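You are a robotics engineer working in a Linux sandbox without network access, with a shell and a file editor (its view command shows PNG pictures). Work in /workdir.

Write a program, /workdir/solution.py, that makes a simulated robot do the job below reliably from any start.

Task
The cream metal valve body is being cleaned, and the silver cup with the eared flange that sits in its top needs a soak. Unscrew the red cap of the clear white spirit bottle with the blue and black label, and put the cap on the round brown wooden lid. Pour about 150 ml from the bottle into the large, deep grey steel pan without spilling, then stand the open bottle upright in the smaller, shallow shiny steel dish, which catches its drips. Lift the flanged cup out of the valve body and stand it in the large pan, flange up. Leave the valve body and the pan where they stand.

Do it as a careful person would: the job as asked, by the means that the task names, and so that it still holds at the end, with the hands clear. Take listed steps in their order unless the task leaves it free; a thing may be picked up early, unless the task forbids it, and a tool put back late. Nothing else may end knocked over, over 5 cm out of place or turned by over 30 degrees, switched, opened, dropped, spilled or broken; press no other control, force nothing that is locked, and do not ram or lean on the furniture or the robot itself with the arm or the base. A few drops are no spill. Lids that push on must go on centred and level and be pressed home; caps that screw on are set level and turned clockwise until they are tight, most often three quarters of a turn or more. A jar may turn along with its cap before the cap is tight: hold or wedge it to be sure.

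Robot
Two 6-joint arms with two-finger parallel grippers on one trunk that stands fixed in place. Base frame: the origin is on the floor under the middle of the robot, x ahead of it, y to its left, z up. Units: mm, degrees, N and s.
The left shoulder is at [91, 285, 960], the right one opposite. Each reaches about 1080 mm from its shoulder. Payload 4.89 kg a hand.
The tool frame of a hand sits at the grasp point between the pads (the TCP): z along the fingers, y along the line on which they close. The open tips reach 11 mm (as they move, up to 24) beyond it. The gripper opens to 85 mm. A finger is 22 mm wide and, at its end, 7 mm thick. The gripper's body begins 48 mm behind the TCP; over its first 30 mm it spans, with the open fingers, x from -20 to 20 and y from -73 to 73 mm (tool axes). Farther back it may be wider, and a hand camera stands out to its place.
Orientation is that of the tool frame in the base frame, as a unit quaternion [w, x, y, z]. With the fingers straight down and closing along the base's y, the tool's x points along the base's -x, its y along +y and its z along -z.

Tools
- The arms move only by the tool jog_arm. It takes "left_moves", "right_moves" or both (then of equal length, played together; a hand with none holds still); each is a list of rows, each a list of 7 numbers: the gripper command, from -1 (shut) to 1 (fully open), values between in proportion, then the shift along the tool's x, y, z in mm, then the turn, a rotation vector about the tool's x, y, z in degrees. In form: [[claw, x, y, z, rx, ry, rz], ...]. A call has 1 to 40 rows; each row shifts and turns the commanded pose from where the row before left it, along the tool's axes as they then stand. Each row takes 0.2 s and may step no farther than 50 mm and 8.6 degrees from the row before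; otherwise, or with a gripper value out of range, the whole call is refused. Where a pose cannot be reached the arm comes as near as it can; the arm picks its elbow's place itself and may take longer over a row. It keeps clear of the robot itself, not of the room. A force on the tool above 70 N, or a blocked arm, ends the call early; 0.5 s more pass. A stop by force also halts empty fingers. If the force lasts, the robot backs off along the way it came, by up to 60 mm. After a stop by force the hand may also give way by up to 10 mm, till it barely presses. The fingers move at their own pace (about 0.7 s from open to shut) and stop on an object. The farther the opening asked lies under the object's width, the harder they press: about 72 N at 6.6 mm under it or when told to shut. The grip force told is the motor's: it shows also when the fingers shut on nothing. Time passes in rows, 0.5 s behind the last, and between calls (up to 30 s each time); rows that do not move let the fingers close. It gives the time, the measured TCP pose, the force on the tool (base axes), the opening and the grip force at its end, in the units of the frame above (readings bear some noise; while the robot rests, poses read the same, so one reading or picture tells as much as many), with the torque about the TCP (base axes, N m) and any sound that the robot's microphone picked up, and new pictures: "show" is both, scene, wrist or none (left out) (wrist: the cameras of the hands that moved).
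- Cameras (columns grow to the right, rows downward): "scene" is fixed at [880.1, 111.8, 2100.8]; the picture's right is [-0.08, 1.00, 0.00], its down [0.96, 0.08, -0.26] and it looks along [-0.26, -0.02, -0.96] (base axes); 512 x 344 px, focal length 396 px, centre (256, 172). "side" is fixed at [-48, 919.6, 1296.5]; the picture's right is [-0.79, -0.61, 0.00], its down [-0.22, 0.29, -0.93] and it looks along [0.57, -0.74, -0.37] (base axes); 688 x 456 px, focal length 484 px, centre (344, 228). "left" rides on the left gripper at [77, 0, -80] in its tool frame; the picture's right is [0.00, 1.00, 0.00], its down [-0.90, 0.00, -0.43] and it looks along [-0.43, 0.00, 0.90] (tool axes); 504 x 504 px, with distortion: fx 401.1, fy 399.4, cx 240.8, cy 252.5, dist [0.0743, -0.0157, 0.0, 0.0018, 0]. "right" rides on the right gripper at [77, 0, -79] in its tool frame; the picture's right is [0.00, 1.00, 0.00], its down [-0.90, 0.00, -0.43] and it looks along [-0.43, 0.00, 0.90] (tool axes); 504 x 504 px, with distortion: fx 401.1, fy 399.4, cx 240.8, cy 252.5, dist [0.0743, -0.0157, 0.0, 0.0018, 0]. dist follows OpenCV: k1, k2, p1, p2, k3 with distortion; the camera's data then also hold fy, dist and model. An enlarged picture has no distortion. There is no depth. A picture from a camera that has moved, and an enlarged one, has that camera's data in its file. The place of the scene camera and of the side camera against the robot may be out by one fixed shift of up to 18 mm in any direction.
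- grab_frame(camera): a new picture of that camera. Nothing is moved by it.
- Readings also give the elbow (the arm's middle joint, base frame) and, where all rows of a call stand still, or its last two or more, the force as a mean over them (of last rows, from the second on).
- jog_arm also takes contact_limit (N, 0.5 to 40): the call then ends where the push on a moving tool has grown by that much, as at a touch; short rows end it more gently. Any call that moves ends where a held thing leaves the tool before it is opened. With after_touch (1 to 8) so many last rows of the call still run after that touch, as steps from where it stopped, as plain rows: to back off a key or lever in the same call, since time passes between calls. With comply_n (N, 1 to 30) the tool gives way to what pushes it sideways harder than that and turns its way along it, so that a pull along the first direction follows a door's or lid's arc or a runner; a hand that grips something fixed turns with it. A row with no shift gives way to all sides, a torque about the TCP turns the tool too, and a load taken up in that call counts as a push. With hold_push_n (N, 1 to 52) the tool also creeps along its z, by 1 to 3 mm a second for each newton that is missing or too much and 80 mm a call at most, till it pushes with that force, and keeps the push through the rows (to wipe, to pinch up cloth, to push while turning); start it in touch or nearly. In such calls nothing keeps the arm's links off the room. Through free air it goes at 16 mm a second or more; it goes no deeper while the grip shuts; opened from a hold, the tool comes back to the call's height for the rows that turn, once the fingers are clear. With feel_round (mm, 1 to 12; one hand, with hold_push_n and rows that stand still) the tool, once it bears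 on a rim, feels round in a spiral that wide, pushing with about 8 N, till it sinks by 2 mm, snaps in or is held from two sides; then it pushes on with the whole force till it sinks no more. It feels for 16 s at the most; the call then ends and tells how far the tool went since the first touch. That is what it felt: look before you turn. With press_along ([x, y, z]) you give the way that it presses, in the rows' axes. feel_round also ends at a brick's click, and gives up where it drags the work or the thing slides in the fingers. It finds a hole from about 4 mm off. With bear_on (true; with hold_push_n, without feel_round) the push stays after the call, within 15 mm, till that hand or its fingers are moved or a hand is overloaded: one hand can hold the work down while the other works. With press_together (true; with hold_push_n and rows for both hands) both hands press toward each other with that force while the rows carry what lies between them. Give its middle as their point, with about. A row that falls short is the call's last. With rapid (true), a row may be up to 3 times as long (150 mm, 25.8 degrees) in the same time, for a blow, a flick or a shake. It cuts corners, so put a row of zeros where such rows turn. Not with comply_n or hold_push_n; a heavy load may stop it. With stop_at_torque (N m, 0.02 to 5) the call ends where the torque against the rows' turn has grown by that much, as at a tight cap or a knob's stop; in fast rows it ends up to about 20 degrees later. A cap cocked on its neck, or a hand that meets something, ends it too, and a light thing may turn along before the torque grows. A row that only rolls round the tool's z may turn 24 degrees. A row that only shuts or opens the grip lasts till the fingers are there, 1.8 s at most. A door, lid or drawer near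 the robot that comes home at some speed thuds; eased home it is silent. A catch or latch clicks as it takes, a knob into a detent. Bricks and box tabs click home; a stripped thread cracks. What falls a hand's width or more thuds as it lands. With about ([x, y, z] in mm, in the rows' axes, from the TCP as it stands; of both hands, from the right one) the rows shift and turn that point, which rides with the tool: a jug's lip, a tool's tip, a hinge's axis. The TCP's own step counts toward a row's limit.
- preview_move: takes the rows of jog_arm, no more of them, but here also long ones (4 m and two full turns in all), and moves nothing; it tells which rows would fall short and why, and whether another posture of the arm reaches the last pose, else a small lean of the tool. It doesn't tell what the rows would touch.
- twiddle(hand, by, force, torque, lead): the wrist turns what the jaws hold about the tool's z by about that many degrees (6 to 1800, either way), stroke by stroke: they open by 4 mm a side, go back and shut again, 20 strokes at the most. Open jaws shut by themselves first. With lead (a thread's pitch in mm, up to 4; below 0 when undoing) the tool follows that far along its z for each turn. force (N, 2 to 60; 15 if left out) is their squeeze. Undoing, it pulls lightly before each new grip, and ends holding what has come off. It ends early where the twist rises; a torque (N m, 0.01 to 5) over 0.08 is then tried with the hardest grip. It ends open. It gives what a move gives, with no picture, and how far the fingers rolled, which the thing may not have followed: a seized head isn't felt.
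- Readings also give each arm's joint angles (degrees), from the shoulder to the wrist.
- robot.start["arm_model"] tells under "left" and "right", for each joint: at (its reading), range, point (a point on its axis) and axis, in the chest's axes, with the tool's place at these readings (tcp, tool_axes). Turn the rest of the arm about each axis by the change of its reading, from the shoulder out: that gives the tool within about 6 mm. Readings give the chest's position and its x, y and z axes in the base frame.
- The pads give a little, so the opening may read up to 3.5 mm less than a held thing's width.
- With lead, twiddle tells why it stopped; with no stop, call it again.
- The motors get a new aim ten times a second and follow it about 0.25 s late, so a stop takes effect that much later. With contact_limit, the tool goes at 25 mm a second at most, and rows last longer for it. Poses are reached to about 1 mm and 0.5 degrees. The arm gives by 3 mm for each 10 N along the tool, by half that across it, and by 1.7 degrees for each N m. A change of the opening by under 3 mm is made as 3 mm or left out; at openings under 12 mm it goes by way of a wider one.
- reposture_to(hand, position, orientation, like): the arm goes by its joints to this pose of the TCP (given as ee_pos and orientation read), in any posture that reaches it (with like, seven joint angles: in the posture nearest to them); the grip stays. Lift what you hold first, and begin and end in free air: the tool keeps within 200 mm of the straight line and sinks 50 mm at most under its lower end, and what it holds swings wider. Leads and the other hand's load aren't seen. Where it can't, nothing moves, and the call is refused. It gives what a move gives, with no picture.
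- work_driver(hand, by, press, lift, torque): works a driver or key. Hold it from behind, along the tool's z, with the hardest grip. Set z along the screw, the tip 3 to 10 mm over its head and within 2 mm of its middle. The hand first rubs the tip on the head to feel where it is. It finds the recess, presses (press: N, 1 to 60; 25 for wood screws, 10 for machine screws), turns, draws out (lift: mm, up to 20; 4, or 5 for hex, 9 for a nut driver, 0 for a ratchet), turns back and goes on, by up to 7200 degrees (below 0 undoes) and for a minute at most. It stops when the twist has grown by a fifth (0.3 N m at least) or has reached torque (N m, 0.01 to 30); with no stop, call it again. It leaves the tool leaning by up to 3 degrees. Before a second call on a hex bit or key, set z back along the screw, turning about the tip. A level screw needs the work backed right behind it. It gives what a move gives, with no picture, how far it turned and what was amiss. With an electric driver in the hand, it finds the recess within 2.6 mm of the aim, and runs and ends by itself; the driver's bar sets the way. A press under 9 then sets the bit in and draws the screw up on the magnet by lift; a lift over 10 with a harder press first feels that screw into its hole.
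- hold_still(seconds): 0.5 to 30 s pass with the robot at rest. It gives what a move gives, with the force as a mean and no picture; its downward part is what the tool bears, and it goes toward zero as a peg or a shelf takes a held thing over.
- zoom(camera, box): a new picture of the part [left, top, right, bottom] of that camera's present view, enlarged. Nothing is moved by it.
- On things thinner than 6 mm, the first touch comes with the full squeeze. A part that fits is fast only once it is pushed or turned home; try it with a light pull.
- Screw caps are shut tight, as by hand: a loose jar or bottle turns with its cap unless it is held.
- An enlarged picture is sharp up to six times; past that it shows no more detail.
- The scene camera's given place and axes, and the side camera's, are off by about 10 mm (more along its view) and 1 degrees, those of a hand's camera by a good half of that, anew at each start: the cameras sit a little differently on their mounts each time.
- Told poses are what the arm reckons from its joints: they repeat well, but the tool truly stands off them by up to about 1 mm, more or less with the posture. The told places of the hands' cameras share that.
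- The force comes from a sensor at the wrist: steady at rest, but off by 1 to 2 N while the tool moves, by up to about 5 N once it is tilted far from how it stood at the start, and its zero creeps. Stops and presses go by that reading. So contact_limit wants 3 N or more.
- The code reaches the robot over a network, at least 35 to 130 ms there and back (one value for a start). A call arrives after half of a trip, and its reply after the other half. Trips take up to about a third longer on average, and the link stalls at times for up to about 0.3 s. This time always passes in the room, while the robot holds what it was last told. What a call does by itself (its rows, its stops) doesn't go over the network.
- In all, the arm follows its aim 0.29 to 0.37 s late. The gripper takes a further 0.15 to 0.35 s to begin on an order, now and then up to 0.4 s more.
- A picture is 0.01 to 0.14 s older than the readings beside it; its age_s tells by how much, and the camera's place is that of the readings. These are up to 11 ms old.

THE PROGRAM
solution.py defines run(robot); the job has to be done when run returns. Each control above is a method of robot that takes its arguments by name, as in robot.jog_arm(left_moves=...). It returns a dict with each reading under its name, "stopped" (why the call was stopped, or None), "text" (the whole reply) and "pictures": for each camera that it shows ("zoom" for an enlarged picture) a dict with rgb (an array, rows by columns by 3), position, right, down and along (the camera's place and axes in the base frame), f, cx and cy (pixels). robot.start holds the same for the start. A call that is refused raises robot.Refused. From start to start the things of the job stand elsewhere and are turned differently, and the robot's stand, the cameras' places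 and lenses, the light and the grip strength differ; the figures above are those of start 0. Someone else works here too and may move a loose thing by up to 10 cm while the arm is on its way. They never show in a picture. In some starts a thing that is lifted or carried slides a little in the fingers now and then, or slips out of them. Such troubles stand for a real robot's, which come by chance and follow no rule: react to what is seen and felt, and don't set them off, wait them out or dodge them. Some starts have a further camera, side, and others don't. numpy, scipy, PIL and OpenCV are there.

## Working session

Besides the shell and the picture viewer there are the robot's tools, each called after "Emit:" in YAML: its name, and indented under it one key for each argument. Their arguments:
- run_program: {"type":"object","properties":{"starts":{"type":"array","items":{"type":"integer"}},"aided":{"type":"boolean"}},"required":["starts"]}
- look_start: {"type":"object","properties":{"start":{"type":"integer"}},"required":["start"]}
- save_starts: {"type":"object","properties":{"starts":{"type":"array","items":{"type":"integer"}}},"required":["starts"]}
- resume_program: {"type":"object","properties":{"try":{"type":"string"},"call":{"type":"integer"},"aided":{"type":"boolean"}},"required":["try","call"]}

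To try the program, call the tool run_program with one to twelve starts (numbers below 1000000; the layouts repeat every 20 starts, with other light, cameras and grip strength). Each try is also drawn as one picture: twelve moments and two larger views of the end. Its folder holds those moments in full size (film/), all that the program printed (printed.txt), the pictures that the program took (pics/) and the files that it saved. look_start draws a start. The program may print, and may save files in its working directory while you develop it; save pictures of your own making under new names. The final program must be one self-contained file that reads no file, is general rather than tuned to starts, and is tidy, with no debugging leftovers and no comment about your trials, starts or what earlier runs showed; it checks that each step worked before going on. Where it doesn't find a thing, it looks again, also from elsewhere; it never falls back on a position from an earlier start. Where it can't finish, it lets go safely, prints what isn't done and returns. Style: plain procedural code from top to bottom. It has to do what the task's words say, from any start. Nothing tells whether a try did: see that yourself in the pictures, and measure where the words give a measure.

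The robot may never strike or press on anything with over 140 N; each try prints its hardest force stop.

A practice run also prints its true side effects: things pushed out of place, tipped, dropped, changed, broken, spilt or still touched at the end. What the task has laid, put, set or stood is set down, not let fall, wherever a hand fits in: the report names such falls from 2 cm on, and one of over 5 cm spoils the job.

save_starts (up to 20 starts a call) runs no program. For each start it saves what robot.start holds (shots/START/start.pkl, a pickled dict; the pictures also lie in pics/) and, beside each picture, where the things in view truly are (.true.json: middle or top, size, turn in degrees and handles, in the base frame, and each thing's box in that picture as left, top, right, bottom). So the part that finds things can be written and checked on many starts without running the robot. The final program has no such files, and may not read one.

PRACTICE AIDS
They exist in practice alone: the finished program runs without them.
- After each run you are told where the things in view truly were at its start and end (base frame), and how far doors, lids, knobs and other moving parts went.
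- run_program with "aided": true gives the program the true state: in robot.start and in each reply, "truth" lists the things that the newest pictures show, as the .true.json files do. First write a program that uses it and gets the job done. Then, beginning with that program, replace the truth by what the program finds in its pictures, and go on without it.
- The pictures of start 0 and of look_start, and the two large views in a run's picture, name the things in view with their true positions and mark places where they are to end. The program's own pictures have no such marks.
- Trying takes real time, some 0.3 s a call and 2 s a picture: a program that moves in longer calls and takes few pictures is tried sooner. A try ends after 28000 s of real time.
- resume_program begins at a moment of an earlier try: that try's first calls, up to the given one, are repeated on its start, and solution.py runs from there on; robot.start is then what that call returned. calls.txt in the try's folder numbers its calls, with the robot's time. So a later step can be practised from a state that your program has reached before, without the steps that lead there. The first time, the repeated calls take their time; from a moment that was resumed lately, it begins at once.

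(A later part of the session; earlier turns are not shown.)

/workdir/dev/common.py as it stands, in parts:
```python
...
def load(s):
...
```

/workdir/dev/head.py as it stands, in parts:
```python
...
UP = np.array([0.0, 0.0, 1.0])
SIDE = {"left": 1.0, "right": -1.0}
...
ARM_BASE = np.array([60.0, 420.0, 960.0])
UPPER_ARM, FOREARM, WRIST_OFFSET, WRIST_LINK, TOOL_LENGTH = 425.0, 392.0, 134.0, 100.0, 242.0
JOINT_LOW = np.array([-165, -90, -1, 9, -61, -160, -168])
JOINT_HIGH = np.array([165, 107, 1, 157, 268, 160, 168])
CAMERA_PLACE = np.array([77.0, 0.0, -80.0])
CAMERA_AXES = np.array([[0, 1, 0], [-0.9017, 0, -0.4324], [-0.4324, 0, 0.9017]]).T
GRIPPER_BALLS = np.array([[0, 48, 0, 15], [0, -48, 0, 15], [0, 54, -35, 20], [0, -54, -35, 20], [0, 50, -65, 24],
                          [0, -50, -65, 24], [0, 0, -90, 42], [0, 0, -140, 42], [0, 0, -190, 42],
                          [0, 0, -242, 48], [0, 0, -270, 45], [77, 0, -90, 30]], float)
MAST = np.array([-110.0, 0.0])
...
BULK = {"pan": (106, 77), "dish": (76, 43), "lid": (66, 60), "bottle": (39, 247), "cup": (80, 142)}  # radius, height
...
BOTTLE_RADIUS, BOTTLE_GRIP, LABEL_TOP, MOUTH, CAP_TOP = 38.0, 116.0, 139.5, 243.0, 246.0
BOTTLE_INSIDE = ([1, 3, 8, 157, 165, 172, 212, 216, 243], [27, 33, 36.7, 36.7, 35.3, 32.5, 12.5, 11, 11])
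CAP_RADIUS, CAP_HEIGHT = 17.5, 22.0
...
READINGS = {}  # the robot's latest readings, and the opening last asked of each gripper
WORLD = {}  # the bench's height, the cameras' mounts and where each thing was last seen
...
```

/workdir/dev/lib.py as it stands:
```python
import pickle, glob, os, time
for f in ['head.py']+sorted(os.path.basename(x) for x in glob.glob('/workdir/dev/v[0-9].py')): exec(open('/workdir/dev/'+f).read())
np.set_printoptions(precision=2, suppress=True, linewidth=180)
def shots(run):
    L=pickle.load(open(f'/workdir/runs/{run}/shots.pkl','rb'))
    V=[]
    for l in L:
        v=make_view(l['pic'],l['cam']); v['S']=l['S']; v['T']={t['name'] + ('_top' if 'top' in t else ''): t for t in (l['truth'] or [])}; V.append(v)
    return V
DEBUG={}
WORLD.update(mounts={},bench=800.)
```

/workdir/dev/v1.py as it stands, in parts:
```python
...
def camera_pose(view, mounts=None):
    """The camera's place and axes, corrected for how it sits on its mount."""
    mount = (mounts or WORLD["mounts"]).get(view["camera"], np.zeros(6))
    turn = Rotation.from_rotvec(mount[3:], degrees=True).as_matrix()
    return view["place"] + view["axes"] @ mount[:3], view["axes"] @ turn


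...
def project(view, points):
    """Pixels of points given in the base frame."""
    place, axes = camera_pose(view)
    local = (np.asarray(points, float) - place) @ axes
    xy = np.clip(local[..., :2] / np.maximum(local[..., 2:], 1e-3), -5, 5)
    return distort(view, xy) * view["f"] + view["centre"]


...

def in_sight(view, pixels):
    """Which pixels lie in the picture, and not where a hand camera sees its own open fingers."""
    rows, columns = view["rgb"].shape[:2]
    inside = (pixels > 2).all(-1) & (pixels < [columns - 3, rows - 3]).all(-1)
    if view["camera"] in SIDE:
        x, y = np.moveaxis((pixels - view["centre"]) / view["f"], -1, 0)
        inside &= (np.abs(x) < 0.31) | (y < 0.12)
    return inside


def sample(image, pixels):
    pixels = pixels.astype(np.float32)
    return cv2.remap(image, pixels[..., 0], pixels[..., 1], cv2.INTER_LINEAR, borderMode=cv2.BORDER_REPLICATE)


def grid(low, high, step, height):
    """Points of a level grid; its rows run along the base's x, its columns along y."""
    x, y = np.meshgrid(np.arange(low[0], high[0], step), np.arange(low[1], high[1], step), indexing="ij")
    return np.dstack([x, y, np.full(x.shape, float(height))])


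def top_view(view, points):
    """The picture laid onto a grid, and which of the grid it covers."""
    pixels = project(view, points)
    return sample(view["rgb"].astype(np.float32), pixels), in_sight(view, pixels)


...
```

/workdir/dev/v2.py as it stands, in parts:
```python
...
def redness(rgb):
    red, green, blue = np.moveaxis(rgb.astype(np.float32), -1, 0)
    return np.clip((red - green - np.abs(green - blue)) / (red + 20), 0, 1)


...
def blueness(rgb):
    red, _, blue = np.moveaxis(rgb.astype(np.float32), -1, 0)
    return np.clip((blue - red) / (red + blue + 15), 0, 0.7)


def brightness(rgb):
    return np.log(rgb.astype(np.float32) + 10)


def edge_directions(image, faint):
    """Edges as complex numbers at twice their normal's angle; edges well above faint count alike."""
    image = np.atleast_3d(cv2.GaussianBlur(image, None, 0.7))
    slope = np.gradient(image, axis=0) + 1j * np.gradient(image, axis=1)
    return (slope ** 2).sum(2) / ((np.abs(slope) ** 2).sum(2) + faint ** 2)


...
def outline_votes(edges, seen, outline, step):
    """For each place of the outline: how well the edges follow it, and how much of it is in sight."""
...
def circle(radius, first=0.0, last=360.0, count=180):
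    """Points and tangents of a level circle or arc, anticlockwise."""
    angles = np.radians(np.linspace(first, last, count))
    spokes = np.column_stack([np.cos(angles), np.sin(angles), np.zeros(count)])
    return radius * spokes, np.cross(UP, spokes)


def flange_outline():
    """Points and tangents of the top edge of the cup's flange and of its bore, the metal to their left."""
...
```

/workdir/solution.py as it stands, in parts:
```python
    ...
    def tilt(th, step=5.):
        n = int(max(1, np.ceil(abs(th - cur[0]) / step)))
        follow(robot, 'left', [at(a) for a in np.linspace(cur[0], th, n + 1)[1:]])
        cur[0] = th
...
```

```bash
cd /workdir/dev; cat > v3.py <<'E'
def across_edge(view, points, tangents):
    """Pixels of an outline, and the picture directions that point to its right."""
    pixels = project(view, points)
    along = project(view, points + tangents) - pixels
    along /= np.linalg.norm(along, axis=-1, keepdims=True) + 1e-9
    return pixels, np.stack([-along[..., 1], along[..., 0]], -1)


def fit_outline(views, images, outline, place, axes, spread, reaches, faint, either_way=False):
    """Move a thing's pose until its outline lies on the pictures' edges.

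    outline(eye) gives points and tangents in the thing's frame, as seen from eye; the images are
    high inside it, unless either_way. spread tells how far each of the shift and the turn may be off.
    Gives the place, the axes and the share of the outline that lies on an edge.
    """
    def posed(values):
        return place + axes @ values[:3], axes @ Rotation.from_rotvec(values[3:], degrees=True).as_matrix()

    def misses(values, found):
        origin, frame = posed(values)
        return np.concatenate([((project(view, origin + points @ frame.T) - edge) * normals).sum(1)
                               for view, points, edge, normals in found] + [values / spread])

    values = np.zeros(6)
    for reach in reaches:
        origin, frame = posed(values)
        found, total = [], 0
        for view, image in zip(views, images):
            points, tangents = outline((camera_pose(view)[0] - origin) @ frame)
            pixels, normals = across_edge(view, origin + points @ frame.T, tangents @ frame.T)
            steps = np.arange(-reach - 1, reach + 1.5, 0.5)
            profile = sample(cv2.GaussianBlur(image, None, 0.8), pixels[:, None] + steps[:, None] * normals[:, None])
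            fall = profile[:, :-4] - profile[:, 4:]
            fall = np.abs(fall) if either_way else fall
            best = (fall * (1 - 0.5 * (steps[2:-2] / reach) ** 2)).argmax(1)
            good = (fall[np.arange(len(best)), best] > faint) & in_picture(view, pixels)
            found.append((view, points[good], (pixels + steps[2:-2][best, None] * normals)[good], normals[good]))
            total += len(points)
        values = least_squares(misses, values, args=(found,), loss="cauchy", f_scale=max(reach / 5, 1.0),
                               x_scale=spread, max_nfev=20).x
    return *posed(values), float((np.abs(misses(values, found)[:-6]) < 1.5).sum() / total)


def label_outline(eye):
    """The near top edge and the sides of the blue band of the label."""
    facing = np.degrees(np.arctan2(eye[1], eye[0]))
    half = np.degrees(np.arccos(min(BOTTLE_RADIUS / np.hypot(*eye[:2]), 0.9)))
    points, tangents = circle(BOTTLE_RADIUS, facing - half, facing + half, 64)
    drop = np.outer(np.arange(1.0, 10.0), UP)
    return (np.vstack([points[3:-3], points[0] - drop, points[-1] - drop]),
            np.vstack([-tangents[3:-3], 0 * drop - UP, 0 * drop + UP]))


def fit_label(view, place, axes, slack, lean):
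    """The pose of the label's top edge, sought within slack (mm along the axes) and lean degrees of a guess."""
    blue = blueness(view["rgb"])
    soft = cv2.GaussianBlur(blue, None, 4)
    eye = camera_pose(view)[0]

    def contrast(centre):
        points, tangents = label_outline((eye - centre) @ axes)
        pixels, normals = across_edge(view, centre + points @ axes.T, tangents @ axes.T)
        inside, outside = sample(soft, np.array([pixels - 6 * normals, pixels + 6 * normals]))
        return np.mean((inside - outside) * in_picture(view, pixels))

    shifts = itertools.product(*[np.linspace(-far, far, int(far / 2.5) + 1) for far in slack])
    place = max((place + axes @ shift for shift in shifts), key=contrast)
    spread = np.array([20, 20, 20, lean, lean, 0.01])
    return fit_outline([view], [blue], label_outline, place, axes, spread, (16, 8, 4, 4), 0.06)


def fit_cap(view, centre):
    """The middle of the upright cap, from the place and size of its red patch in a close view."""
    red = redness(cv2.GaussianBlur(view["rgb"], None, 1))
    rims = np.vstack([circle(CAP_RADIUS - inset, count=60)[0] + height * UP
                      for inset, height in ((0.5, -14), (0, -11), (0.3, 9), (2, 11))])
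    _, patches = cv2.connectedComponents((red > 0.15).astype(np.uint8))

    def outline(eye):
        sight = rims - eye
        flat = np.cross(UP, -eye) / np.linalg.norm(eye[:2])
        plane = np.column_stack([-flat, np.cross(-eye, flat) / np.linalg.norm(eye)])
        seen = (sight @ plane / (sight @ -eye)[:, None] * 1e4).astype(np.float32)
        corners = rims[cv2.convexHull(seen, returnPoints=False)[:, 0]]
        sides = np.roll(corners, -1, 0) - corners
        return corners + sides / 2, sides / np.linalg.norm(sides, axis=1, keepdims=True)

    spread = np.array([10, 10, 4, 0.01, 0.01, 0.01])
    centre, _, share = fit_outline([view], [np.minimum(red, 0.4)], outline, centre, np.eye(3), spread,
                                   (30, 15, 6, 4), 0.06)
    return centre, share


def fit_flange(views, place, axes=None):
    """The pose of the top of the cup's flange; without axes, its turn is sought in the first view."""
    outline = flange_outline()
    if axes is None:
        step = 1.5
        points = grid(place[:2] - 110, place[:2] + 110, step, place[2])
        rgb, seen = top_view(views[0], points)
        edges = edge_directions(brightness(rgb), 0.07)
        turns = [turn_about(UP, yaw) for yaw in range(0, 360, 4)]
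        votes = np.array([outline_votes(edges, seen, [part @ turn.T for part in outline], step)[0] for turn in turns])
        best = np.unravel_index(votes.argmax(), votes.shape)
        place, axes = points[best[1:]], turns[best[0]]
    images = [brightness(view["rgb"]).mean(2) for view in views]
    spread = np.array([10, 10, 10, 8, 8, 8])
    return fit_outline(views, images, lambda eye: outline, place, axes, spread, (14, 10, 6, 4, 3), 0.08, True)


def volume_below(up, level):
    """How much the bottle holds below a level; up and level are in the bottle's frame."""
    heights = np.arange(1.5, MOUTH)
    radii = np.interp(heights, *BOTTLE_INSIDE)
    chord = np.clip((level - heights * up[2]) / (radii * max(np.hypot(*up[:2]), 1e-3)), -1, 1)
    return float((radii ** 2 * (np.arcsin(chord) + chord * np.sqrt(1 - chord ** 2) + np.pi / 2)).sum() / 1000)


def volume_kept(tilt):
    """How much stays in the bottle at this tilt."""
    up = np.array([np.sin(np.radians(tilt)), 0, np.cos(np.radians(tilt))])
    return volume_below(up, up @ [-BOTTLE_INSIDE[1][-1], 0, MOUTH])


def surface_votes(view, foot, axes, volumes):
    """For each volume: how clearly the view shows the line where its surface would meet the tilted bottle's wall."""
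    up, eye = axes[2], (camera_pose(view)[0] - foot) @ axes
    uphill = np.array([*up[:2], 0]) / np.hypot(*up[:2])
    heights = np.arange(20.0, 210.0, 0.5)
    radii = np.interp(heights, *BOTTLE_INSIDE)
    levels = np.arange(-30.0, 200.0)
    levels = np.interp(volumes, [volume_below(up, level) for level in levels], levels)
    image = cv2.GaussianBlur(brightness(view["rgb"]), None, 1.0)
    votes = np.zeros(len(volumes))
    for index, level in enumerate(levels):
        rise = (level - heights * up[2]) / (up @ uphill)
        wet = np.abs(rise) < 0.9 * radii
        for way in (1, -1):
            if wet.sum() < 10:
                continue
            half_width = way * np.sqrt(radii[wet] ** 2 - rise[wet] ** 2)
            line = np.outer(rise[wet], uphill) + np.outer(half_width, np.cross(UP, uphill)) + np.outer(heights[wet], UP)
            pixels, normals = across_edge(view, foot + line @ axes.T, np.gradient(line, axis=0) @ axes.T)
            over_label = eye + (line - eye) * np.minimum((eye[2] - LABEL_TOP) / np.maximum(eye[2] - line[:, 2:], 1), 1)
            shown = (np.hypot(*over_label[:, :2].T) < BOTTLE_RADIUS - 1) & in_picture(view, pixels)
            tangents = normals[:, ::-1] * [1, -1]
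            a, b, c, d = sample(image, pixels + 1.5 * np.array([normals, -normals, tangents, -tangents]))
            across, along = ((a - b) ** 2).sum(1), ((c - d) ** 2).sum(1)
            lengths = np.linalg.norm(np.gradient(pixels, axis=0), axis=1)
            votes[index] += ((across - 2 * along) / (across + 2 * along + 0.1 ** 2) * lengths * shown).sum()
    return votes


E
python3 - <<'E'
s=open('v1.py').read()
s=s.replace('''def in_sight(view, pixels):
    """Which pixels lie in the picture, and not where a hand camera sees its own open fingers."""
    rows, columns = view["rgb"].shape[:2]
    inside = (pixels > 2).all(-1) & (pixels < [columns - 3, rows - 3]).all(-1)
''','''def in_picture(view, pixels):
    rows, columns = view["rgb"].shape[:2]
    return (pixels > 2).all(-1) & (pixels < [columns - 3, rows - 3]).all(-1)


def in_sight(view, pixels):
    """Which pixels lie in the picture, and not where a hand camera sees its own open fingers."""
    inside = in_picture(view, pixels)
''')
open('v1.py','w').write(s)
s=open('v3.py').read()
s=s.replace("    _, patches = cv2.connectedComponents((red > 0.15).astype(np.uint8))\n","")
open('v3.py','w').write(s)
E
cat > v0.py <<'E'
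# ---------------------------------------------------------------- arm geometry

def turn_about(axis, degrees):
    return Rotation.from_rotvec(degrees * np.asarray(axis, float), degrees=True).as_matrix()


def pointing_down(yaw=0.0, lean=0.0):
    """Tool axes with the fingers down, leaning away from the hand's camera."""
    return turn_about(UP, yaw) @ np.diag([-1.0, 1.0, -1.0]) @ turn_about([0, 1, 0], -lean)


def pointing_level(heading):
    """Tool axes with the fingers level and the camera on top."""
    return turn_about(UP, heading) @ np.array([[0.0, 0.0, 1.0], [0.0, -1.0, 0.0], [1.0, 0.0, 0.0]])


def looking_at(target, eye, yaw):
    """The tool pose that puts the hand's camera at eye, aimed at target."""
    along = np.subtract(target, eye) / np.linalg.norm(np.subtract(target, eye))
    down = np.cross(along, turn_about(UP, yaw)[:, 1])
    down /= np.linalg.norm(down)
    axes = Rotation.from_matrix(np.column_stack([np.cross(down, along), down, along]) @ CAMERA_AXES.T).as_matrix()
    return eye - axes @ CAMERA_PLACE, axes


def bearing(hand, place):
    """The direction from an arm's base to a place."""
    return np.degrees(np.arctan2(place[1] - SIDE[hand] * ARM_BASE[1], place[0] - ARM_BASE[0]))


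def joints_for(hand, pose, flipped):
    """Joint angles, elbow up, for a tool pose. A pose out of reach gives an elbow angle outside its range."""
    mirror = np.diag([1.0, SIDE[hand], 1.0])
    x, _, z = (mirror @ pose[1] @ mirror).T
    wrist = mirror @ pose[0] - TOOL_LENGTH * z - ARM_BASE
    swing = np.arctan2(wrist[1], wrist[0]) + np.arcsin(min(WRIST_OFFSET / np.hypot(*wrist[:2]), 1.0))
    out, side = np.array([np.cos(swing), np.sin(swing), 0.0]), np.array([-np.sin(swing), np.cos(swing), 0.0])
    bend = np.arccos(np.clip(-z @ side, -0.9999, 0.9999)) * (-1 if flipped else 1)
    link = np.cross(z, side) / np.sin(bend)
    end = wrist + WRIST_OFFSET * side - WRIST_LINK * link
    elbow = np.arccos(np.clip((end @ end - UPPER_ARM ** 2 - FOREARM ** 2) / (2 * UPPER_ARM * FOREARM), -1, 1))
    shoulder = np.arctan2(end @ out, end[2]) - np.arctan2(FOREARM * np.sin(elbow), UPPER_ARM + FOREARM * np.cos(elbow))
    pitch = (np.degrees(shoulder + elbow - np.arctan2(-link[2], link @ out)) + 76) % 360 - 76
    roll = np.arctan2(z @ np.cross(link, x), -link @ x)
    return np.array([*np.degrees([-swing, shoulder, 0, elbow]), pitch, *np.degrees([bend, roll])])


def arm_shape(hand, joints):
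    """The tool's axes at these joint angles, and balls (x, y, z, radius) that enclose the arm."""
    swing, shoulder, _, bend_elbow, pitch, bend, roll = np.radians(joints)
    out, side = np.array([np.cos(swing), -np.sin(swing), 0.0]), np.array([np.sin(swing), np.cos(swing), 0.0])
    elbow = ARM_BASE + UPPER_ARM * (np.sin(shoulder) * out + np.cos(shoulder) * UP)
    end = elbow + FOREARM * (np.sin(shoulder + bend_elbow) * out + np.cos(shoulder + bend_elbow) * UP)
    link = np.cos(shoulder + bend_elbow - pitch) * out - np.sin(shoulder + bend_elbow - pitch) * UP
    z = np.cross(side, link) * np.sin(bend) - side * np.cos(bend)
    x = np.cross(z, link) * np.sin(roll) - link * np.cos(roll)
    axes = np.column_stack([x, np.cross(z, x), z])
    tool = end - WRIST_OFFSET * side + WRIST_LINK * link + TOOL_LENGTH * z
    centres = np.vstack([tool + GRIPPER_BALLS[:, :3] @ axes.T, np.linspace(end - WRIST_OFFSET * side, end, 3),
                         np.linspace(end, elbow, 6)[1:], np.linspace(elbow, ARM_BASE, 6) - WRIST_OFFSET * side])
    radii = np.concatenate([GRIPPER_BALLS[:, 3], [55] * 3, [45] * 4, [65] * 7])
    mirror = np.diag([1.0, SIDE[hand], 1.0])
    return mirror @ axes @ mirror, np.column_stack([centres @ mirror, radii])


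def joint_margin(joints):
    """How many degrees the arm is from a joint's end or from a straight wrist."""
    margins = np.delete(np.minimum(joints - JOINT_LOW, JOINT_HIGH - joints), 2)
    return min(margins.min(), abs(joints[5]) - 18)


def is_flipped(hand):
    return READINGS[hand + "_joint angles"][5] < 0


def other(hand):
    return "right" if hand == "left" else "left"


def room_at(hand, poses, flipped=False, ignoring=(), other_arm=False):
    """The least margin over these poses: mm to the things around, or twice the degrees to a joint's end."""
    posts = [(*MAST, 50, 3000)] + [(*WORLD[name][:2], radius, WORLD[name][2] + height)
                                   for name, (radius, height) in BULK.items() if name in WORLD and name not in ignoring]
    posts = np.array(posts, float)
    beside = arm_shape(other(hand), READINGS[other(hand) + "_joint angles"])[1]
    room = np.inf
    for pose in poses:
        joints = joints_for(hand, pose, flipped)
        balls = arm_shape(hand, joints)[1][:, None]
        aside = np.linalg.norm(balls[..., :2] - posts[:, :2], axis=2) - posts[:, 2]
        gaps = np.hypot(np.maximum(aside, 0), np.maximum(balls[..., 2] - posts[:, 3], 0)) - balls[..., 3]
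        room = min(room, 2 * joint_margin(joints), gaps.min())
        if other_arm:
            gaps = np.linalg.norm(balls[..., :3] - beside[:, :3], axis=2) - balls[..., 3] - beside[:, 3]
            room = min(room, gaps.min())
    return room


def path_between(hand, start, goal, flipped, count):
    """Poses along a straight line, eased at both ends, with the wrist turning the way its joints allow."""
    first, last = joints_for(hand, start, flipped), joints_for(hand, goal, flipped)
    pace = np.minimum(np.minimum(np.arange(count), np.arange(count)[::-1]) + 1, 3)
    shares = np.cumsum(pace)[:-1] / pace.sum()
    return [(start[0] + share * (goal[0] - start[0]), arm_shape(hand, first + share * (last - first))[0])
            for share in shares] + [goal]


E
cat > t_fit.py <<'E'
from lib import *
from level import tool
CAL=pickle.load(open('cal.pkl','rb'))
for run in ('007_start7','007_start3','007_start14'):
    V=shots(run); WORLD.update(CAL[run]); c=np.array(V[9]['T']['flanged cup']['centre'])
    for sel in ((9,),(9,15),(9,11),(13,15)):
        t=time.time()
        p,R,s=fit_flange([V[k] for k in sel],c+[4,-5,28]); print(sel,p-c,Rotation.from_matrix(R).as_euler('zyx',degrees=True),round(s,2),round(time.time()-t,1))
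WORLD.update(mounts={},bench=800.)
V=shots('003_start0')
for v in V[:3]:
    t=time.time(); p,R,s=fit_label(v,np.array([517,187,939.5]),np.eye(3),(15,15,15),3); print('label',p,R[:,2],s,time.time()-t)
for v in V[4:7]: print('cap',fit_cap(v,np.array([517,187,1035.])))
V=shots('009_start0')
vols=np.arange(200,760,2.)
for v in V[6:]:
    P,Rt=tool(v['S'],'left'); A=Rt@pointing_level(0).T
    p,R,s=fit_label(v,P+24*A[:,2],A,(10,10,20),3); print('label',(p-P)@A,R[:,2]@A,round(s,2),end=' ')
    if A[2,2]<.9:
        w=surface_votes(v,p-LABEL_TOP*R[:,2],R,vols); th=np.degrees(np.arccos(A[2,2])); print(round(th,1),round(volume_kept(th)),vols[w.argmax()],round(w.max()),round(w[abs(vols-vols[w.argmax()])>20].max()),end='')
    print()
E
python3 t_fit.py
```

```text
(9,) [-1.23 -1.77 27.72] [ 8.42 -6.79  2.54] 0.97 0.6
(9, 15) [-1.38 -1.56 28.13] [ 8.32 -6.46  2.45] 0.95 0.6
(9, 11) [-1.28 -1.78 27.85] [ 8.47 -6.84  2.66] 0.95 0.6
(13, 15) [-1.73 -1.53 28.25] [ 8.36 -6.29  2.56] 0.94 0.6
(9,) [ 9.66  0.65 26.32] [ 6.23 -2.93  0.88] 0.67 0.5
(9, 15) [ 2.46  1.95 31.16] [ 7.99 -6.08  2.58] 0.93 0.6
(9, 11) [ 2.07  1.48 31.67] [ 8.17 -6.49  3.42] 0.92 0.6
(13, 15) [ 1.13  1.15 32.02] [ 7.72 -5.43  2.38] 0.73 0.7
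(9,) [ 6.07 -1.06 23.38] [ 7.47 -2.65  0.46] 0.69 0.6
(9, 15) [-0.66 -1.05 28.26] [ 8.31 -6.61  2.67] 0.97 0.6
(9, 11) [-0.76 -1.06 28.41] [ 8.33 -6.63  2.8 ] 0.94 0.6
(13, 15) [-0.74 -1.25 28.59] [ 8.32 -6.62  2.61] 0.94 0.7
label [520.01 181.26 943.89] [-0.02  0.01  1.  ] 0.9473684210526315 0.10028553009033203
label [520.02 182.23 944.53] [-0.03  0.01  1.  ] 0.9605263157894737 0.11513447761535645
label [523.67 181.33 940.7 ] [-0.04  0.02  1.  ] 0.9078947368421053 0.10593414306640625
cap (array([ 519.32,  193.88, 1027.03]), 1.0)
cap (array([ 519.5 ,  193.31, 1026.16]), 0.873015873015873)
cap (array([ 519.44,  193.  , 1025.41]), 0.7692307692307693)
label [ 8.2  -4.72 26.27] [-0.04  0.01  1.  ] 0.95 
label [ 6.51 -4.66 23.1 ] [-0.04  0.01  1.  ] 0.83 79.3 601 574.0 539 132
label [ 6.69 -4.49 22.43] [-0.04  0.01  1.  ] 0.83 81.9 521 512.0 674 349
label [ 6.4  -4.71 22.52] [-0.03  0.01  1.  ] 0.86 83.8 456 438.0 569 397
label [ 6.73 -4.32 24.24] [-0.04  0.01  1.  ] 0.91 
label [ 5.12 -4.73 22.1 ] [-0.03  0.01  1.  ] 0.84 86.3 368 354.0 604 218
label [ 5.37 -4.49 22.11] [-0.03  0.01  1.  ] 0.83 87.7 317 312.0 604 190
label [ 5.51 -4.55 23.62] [-0.04  0.01  1.  ] 0.83 
```

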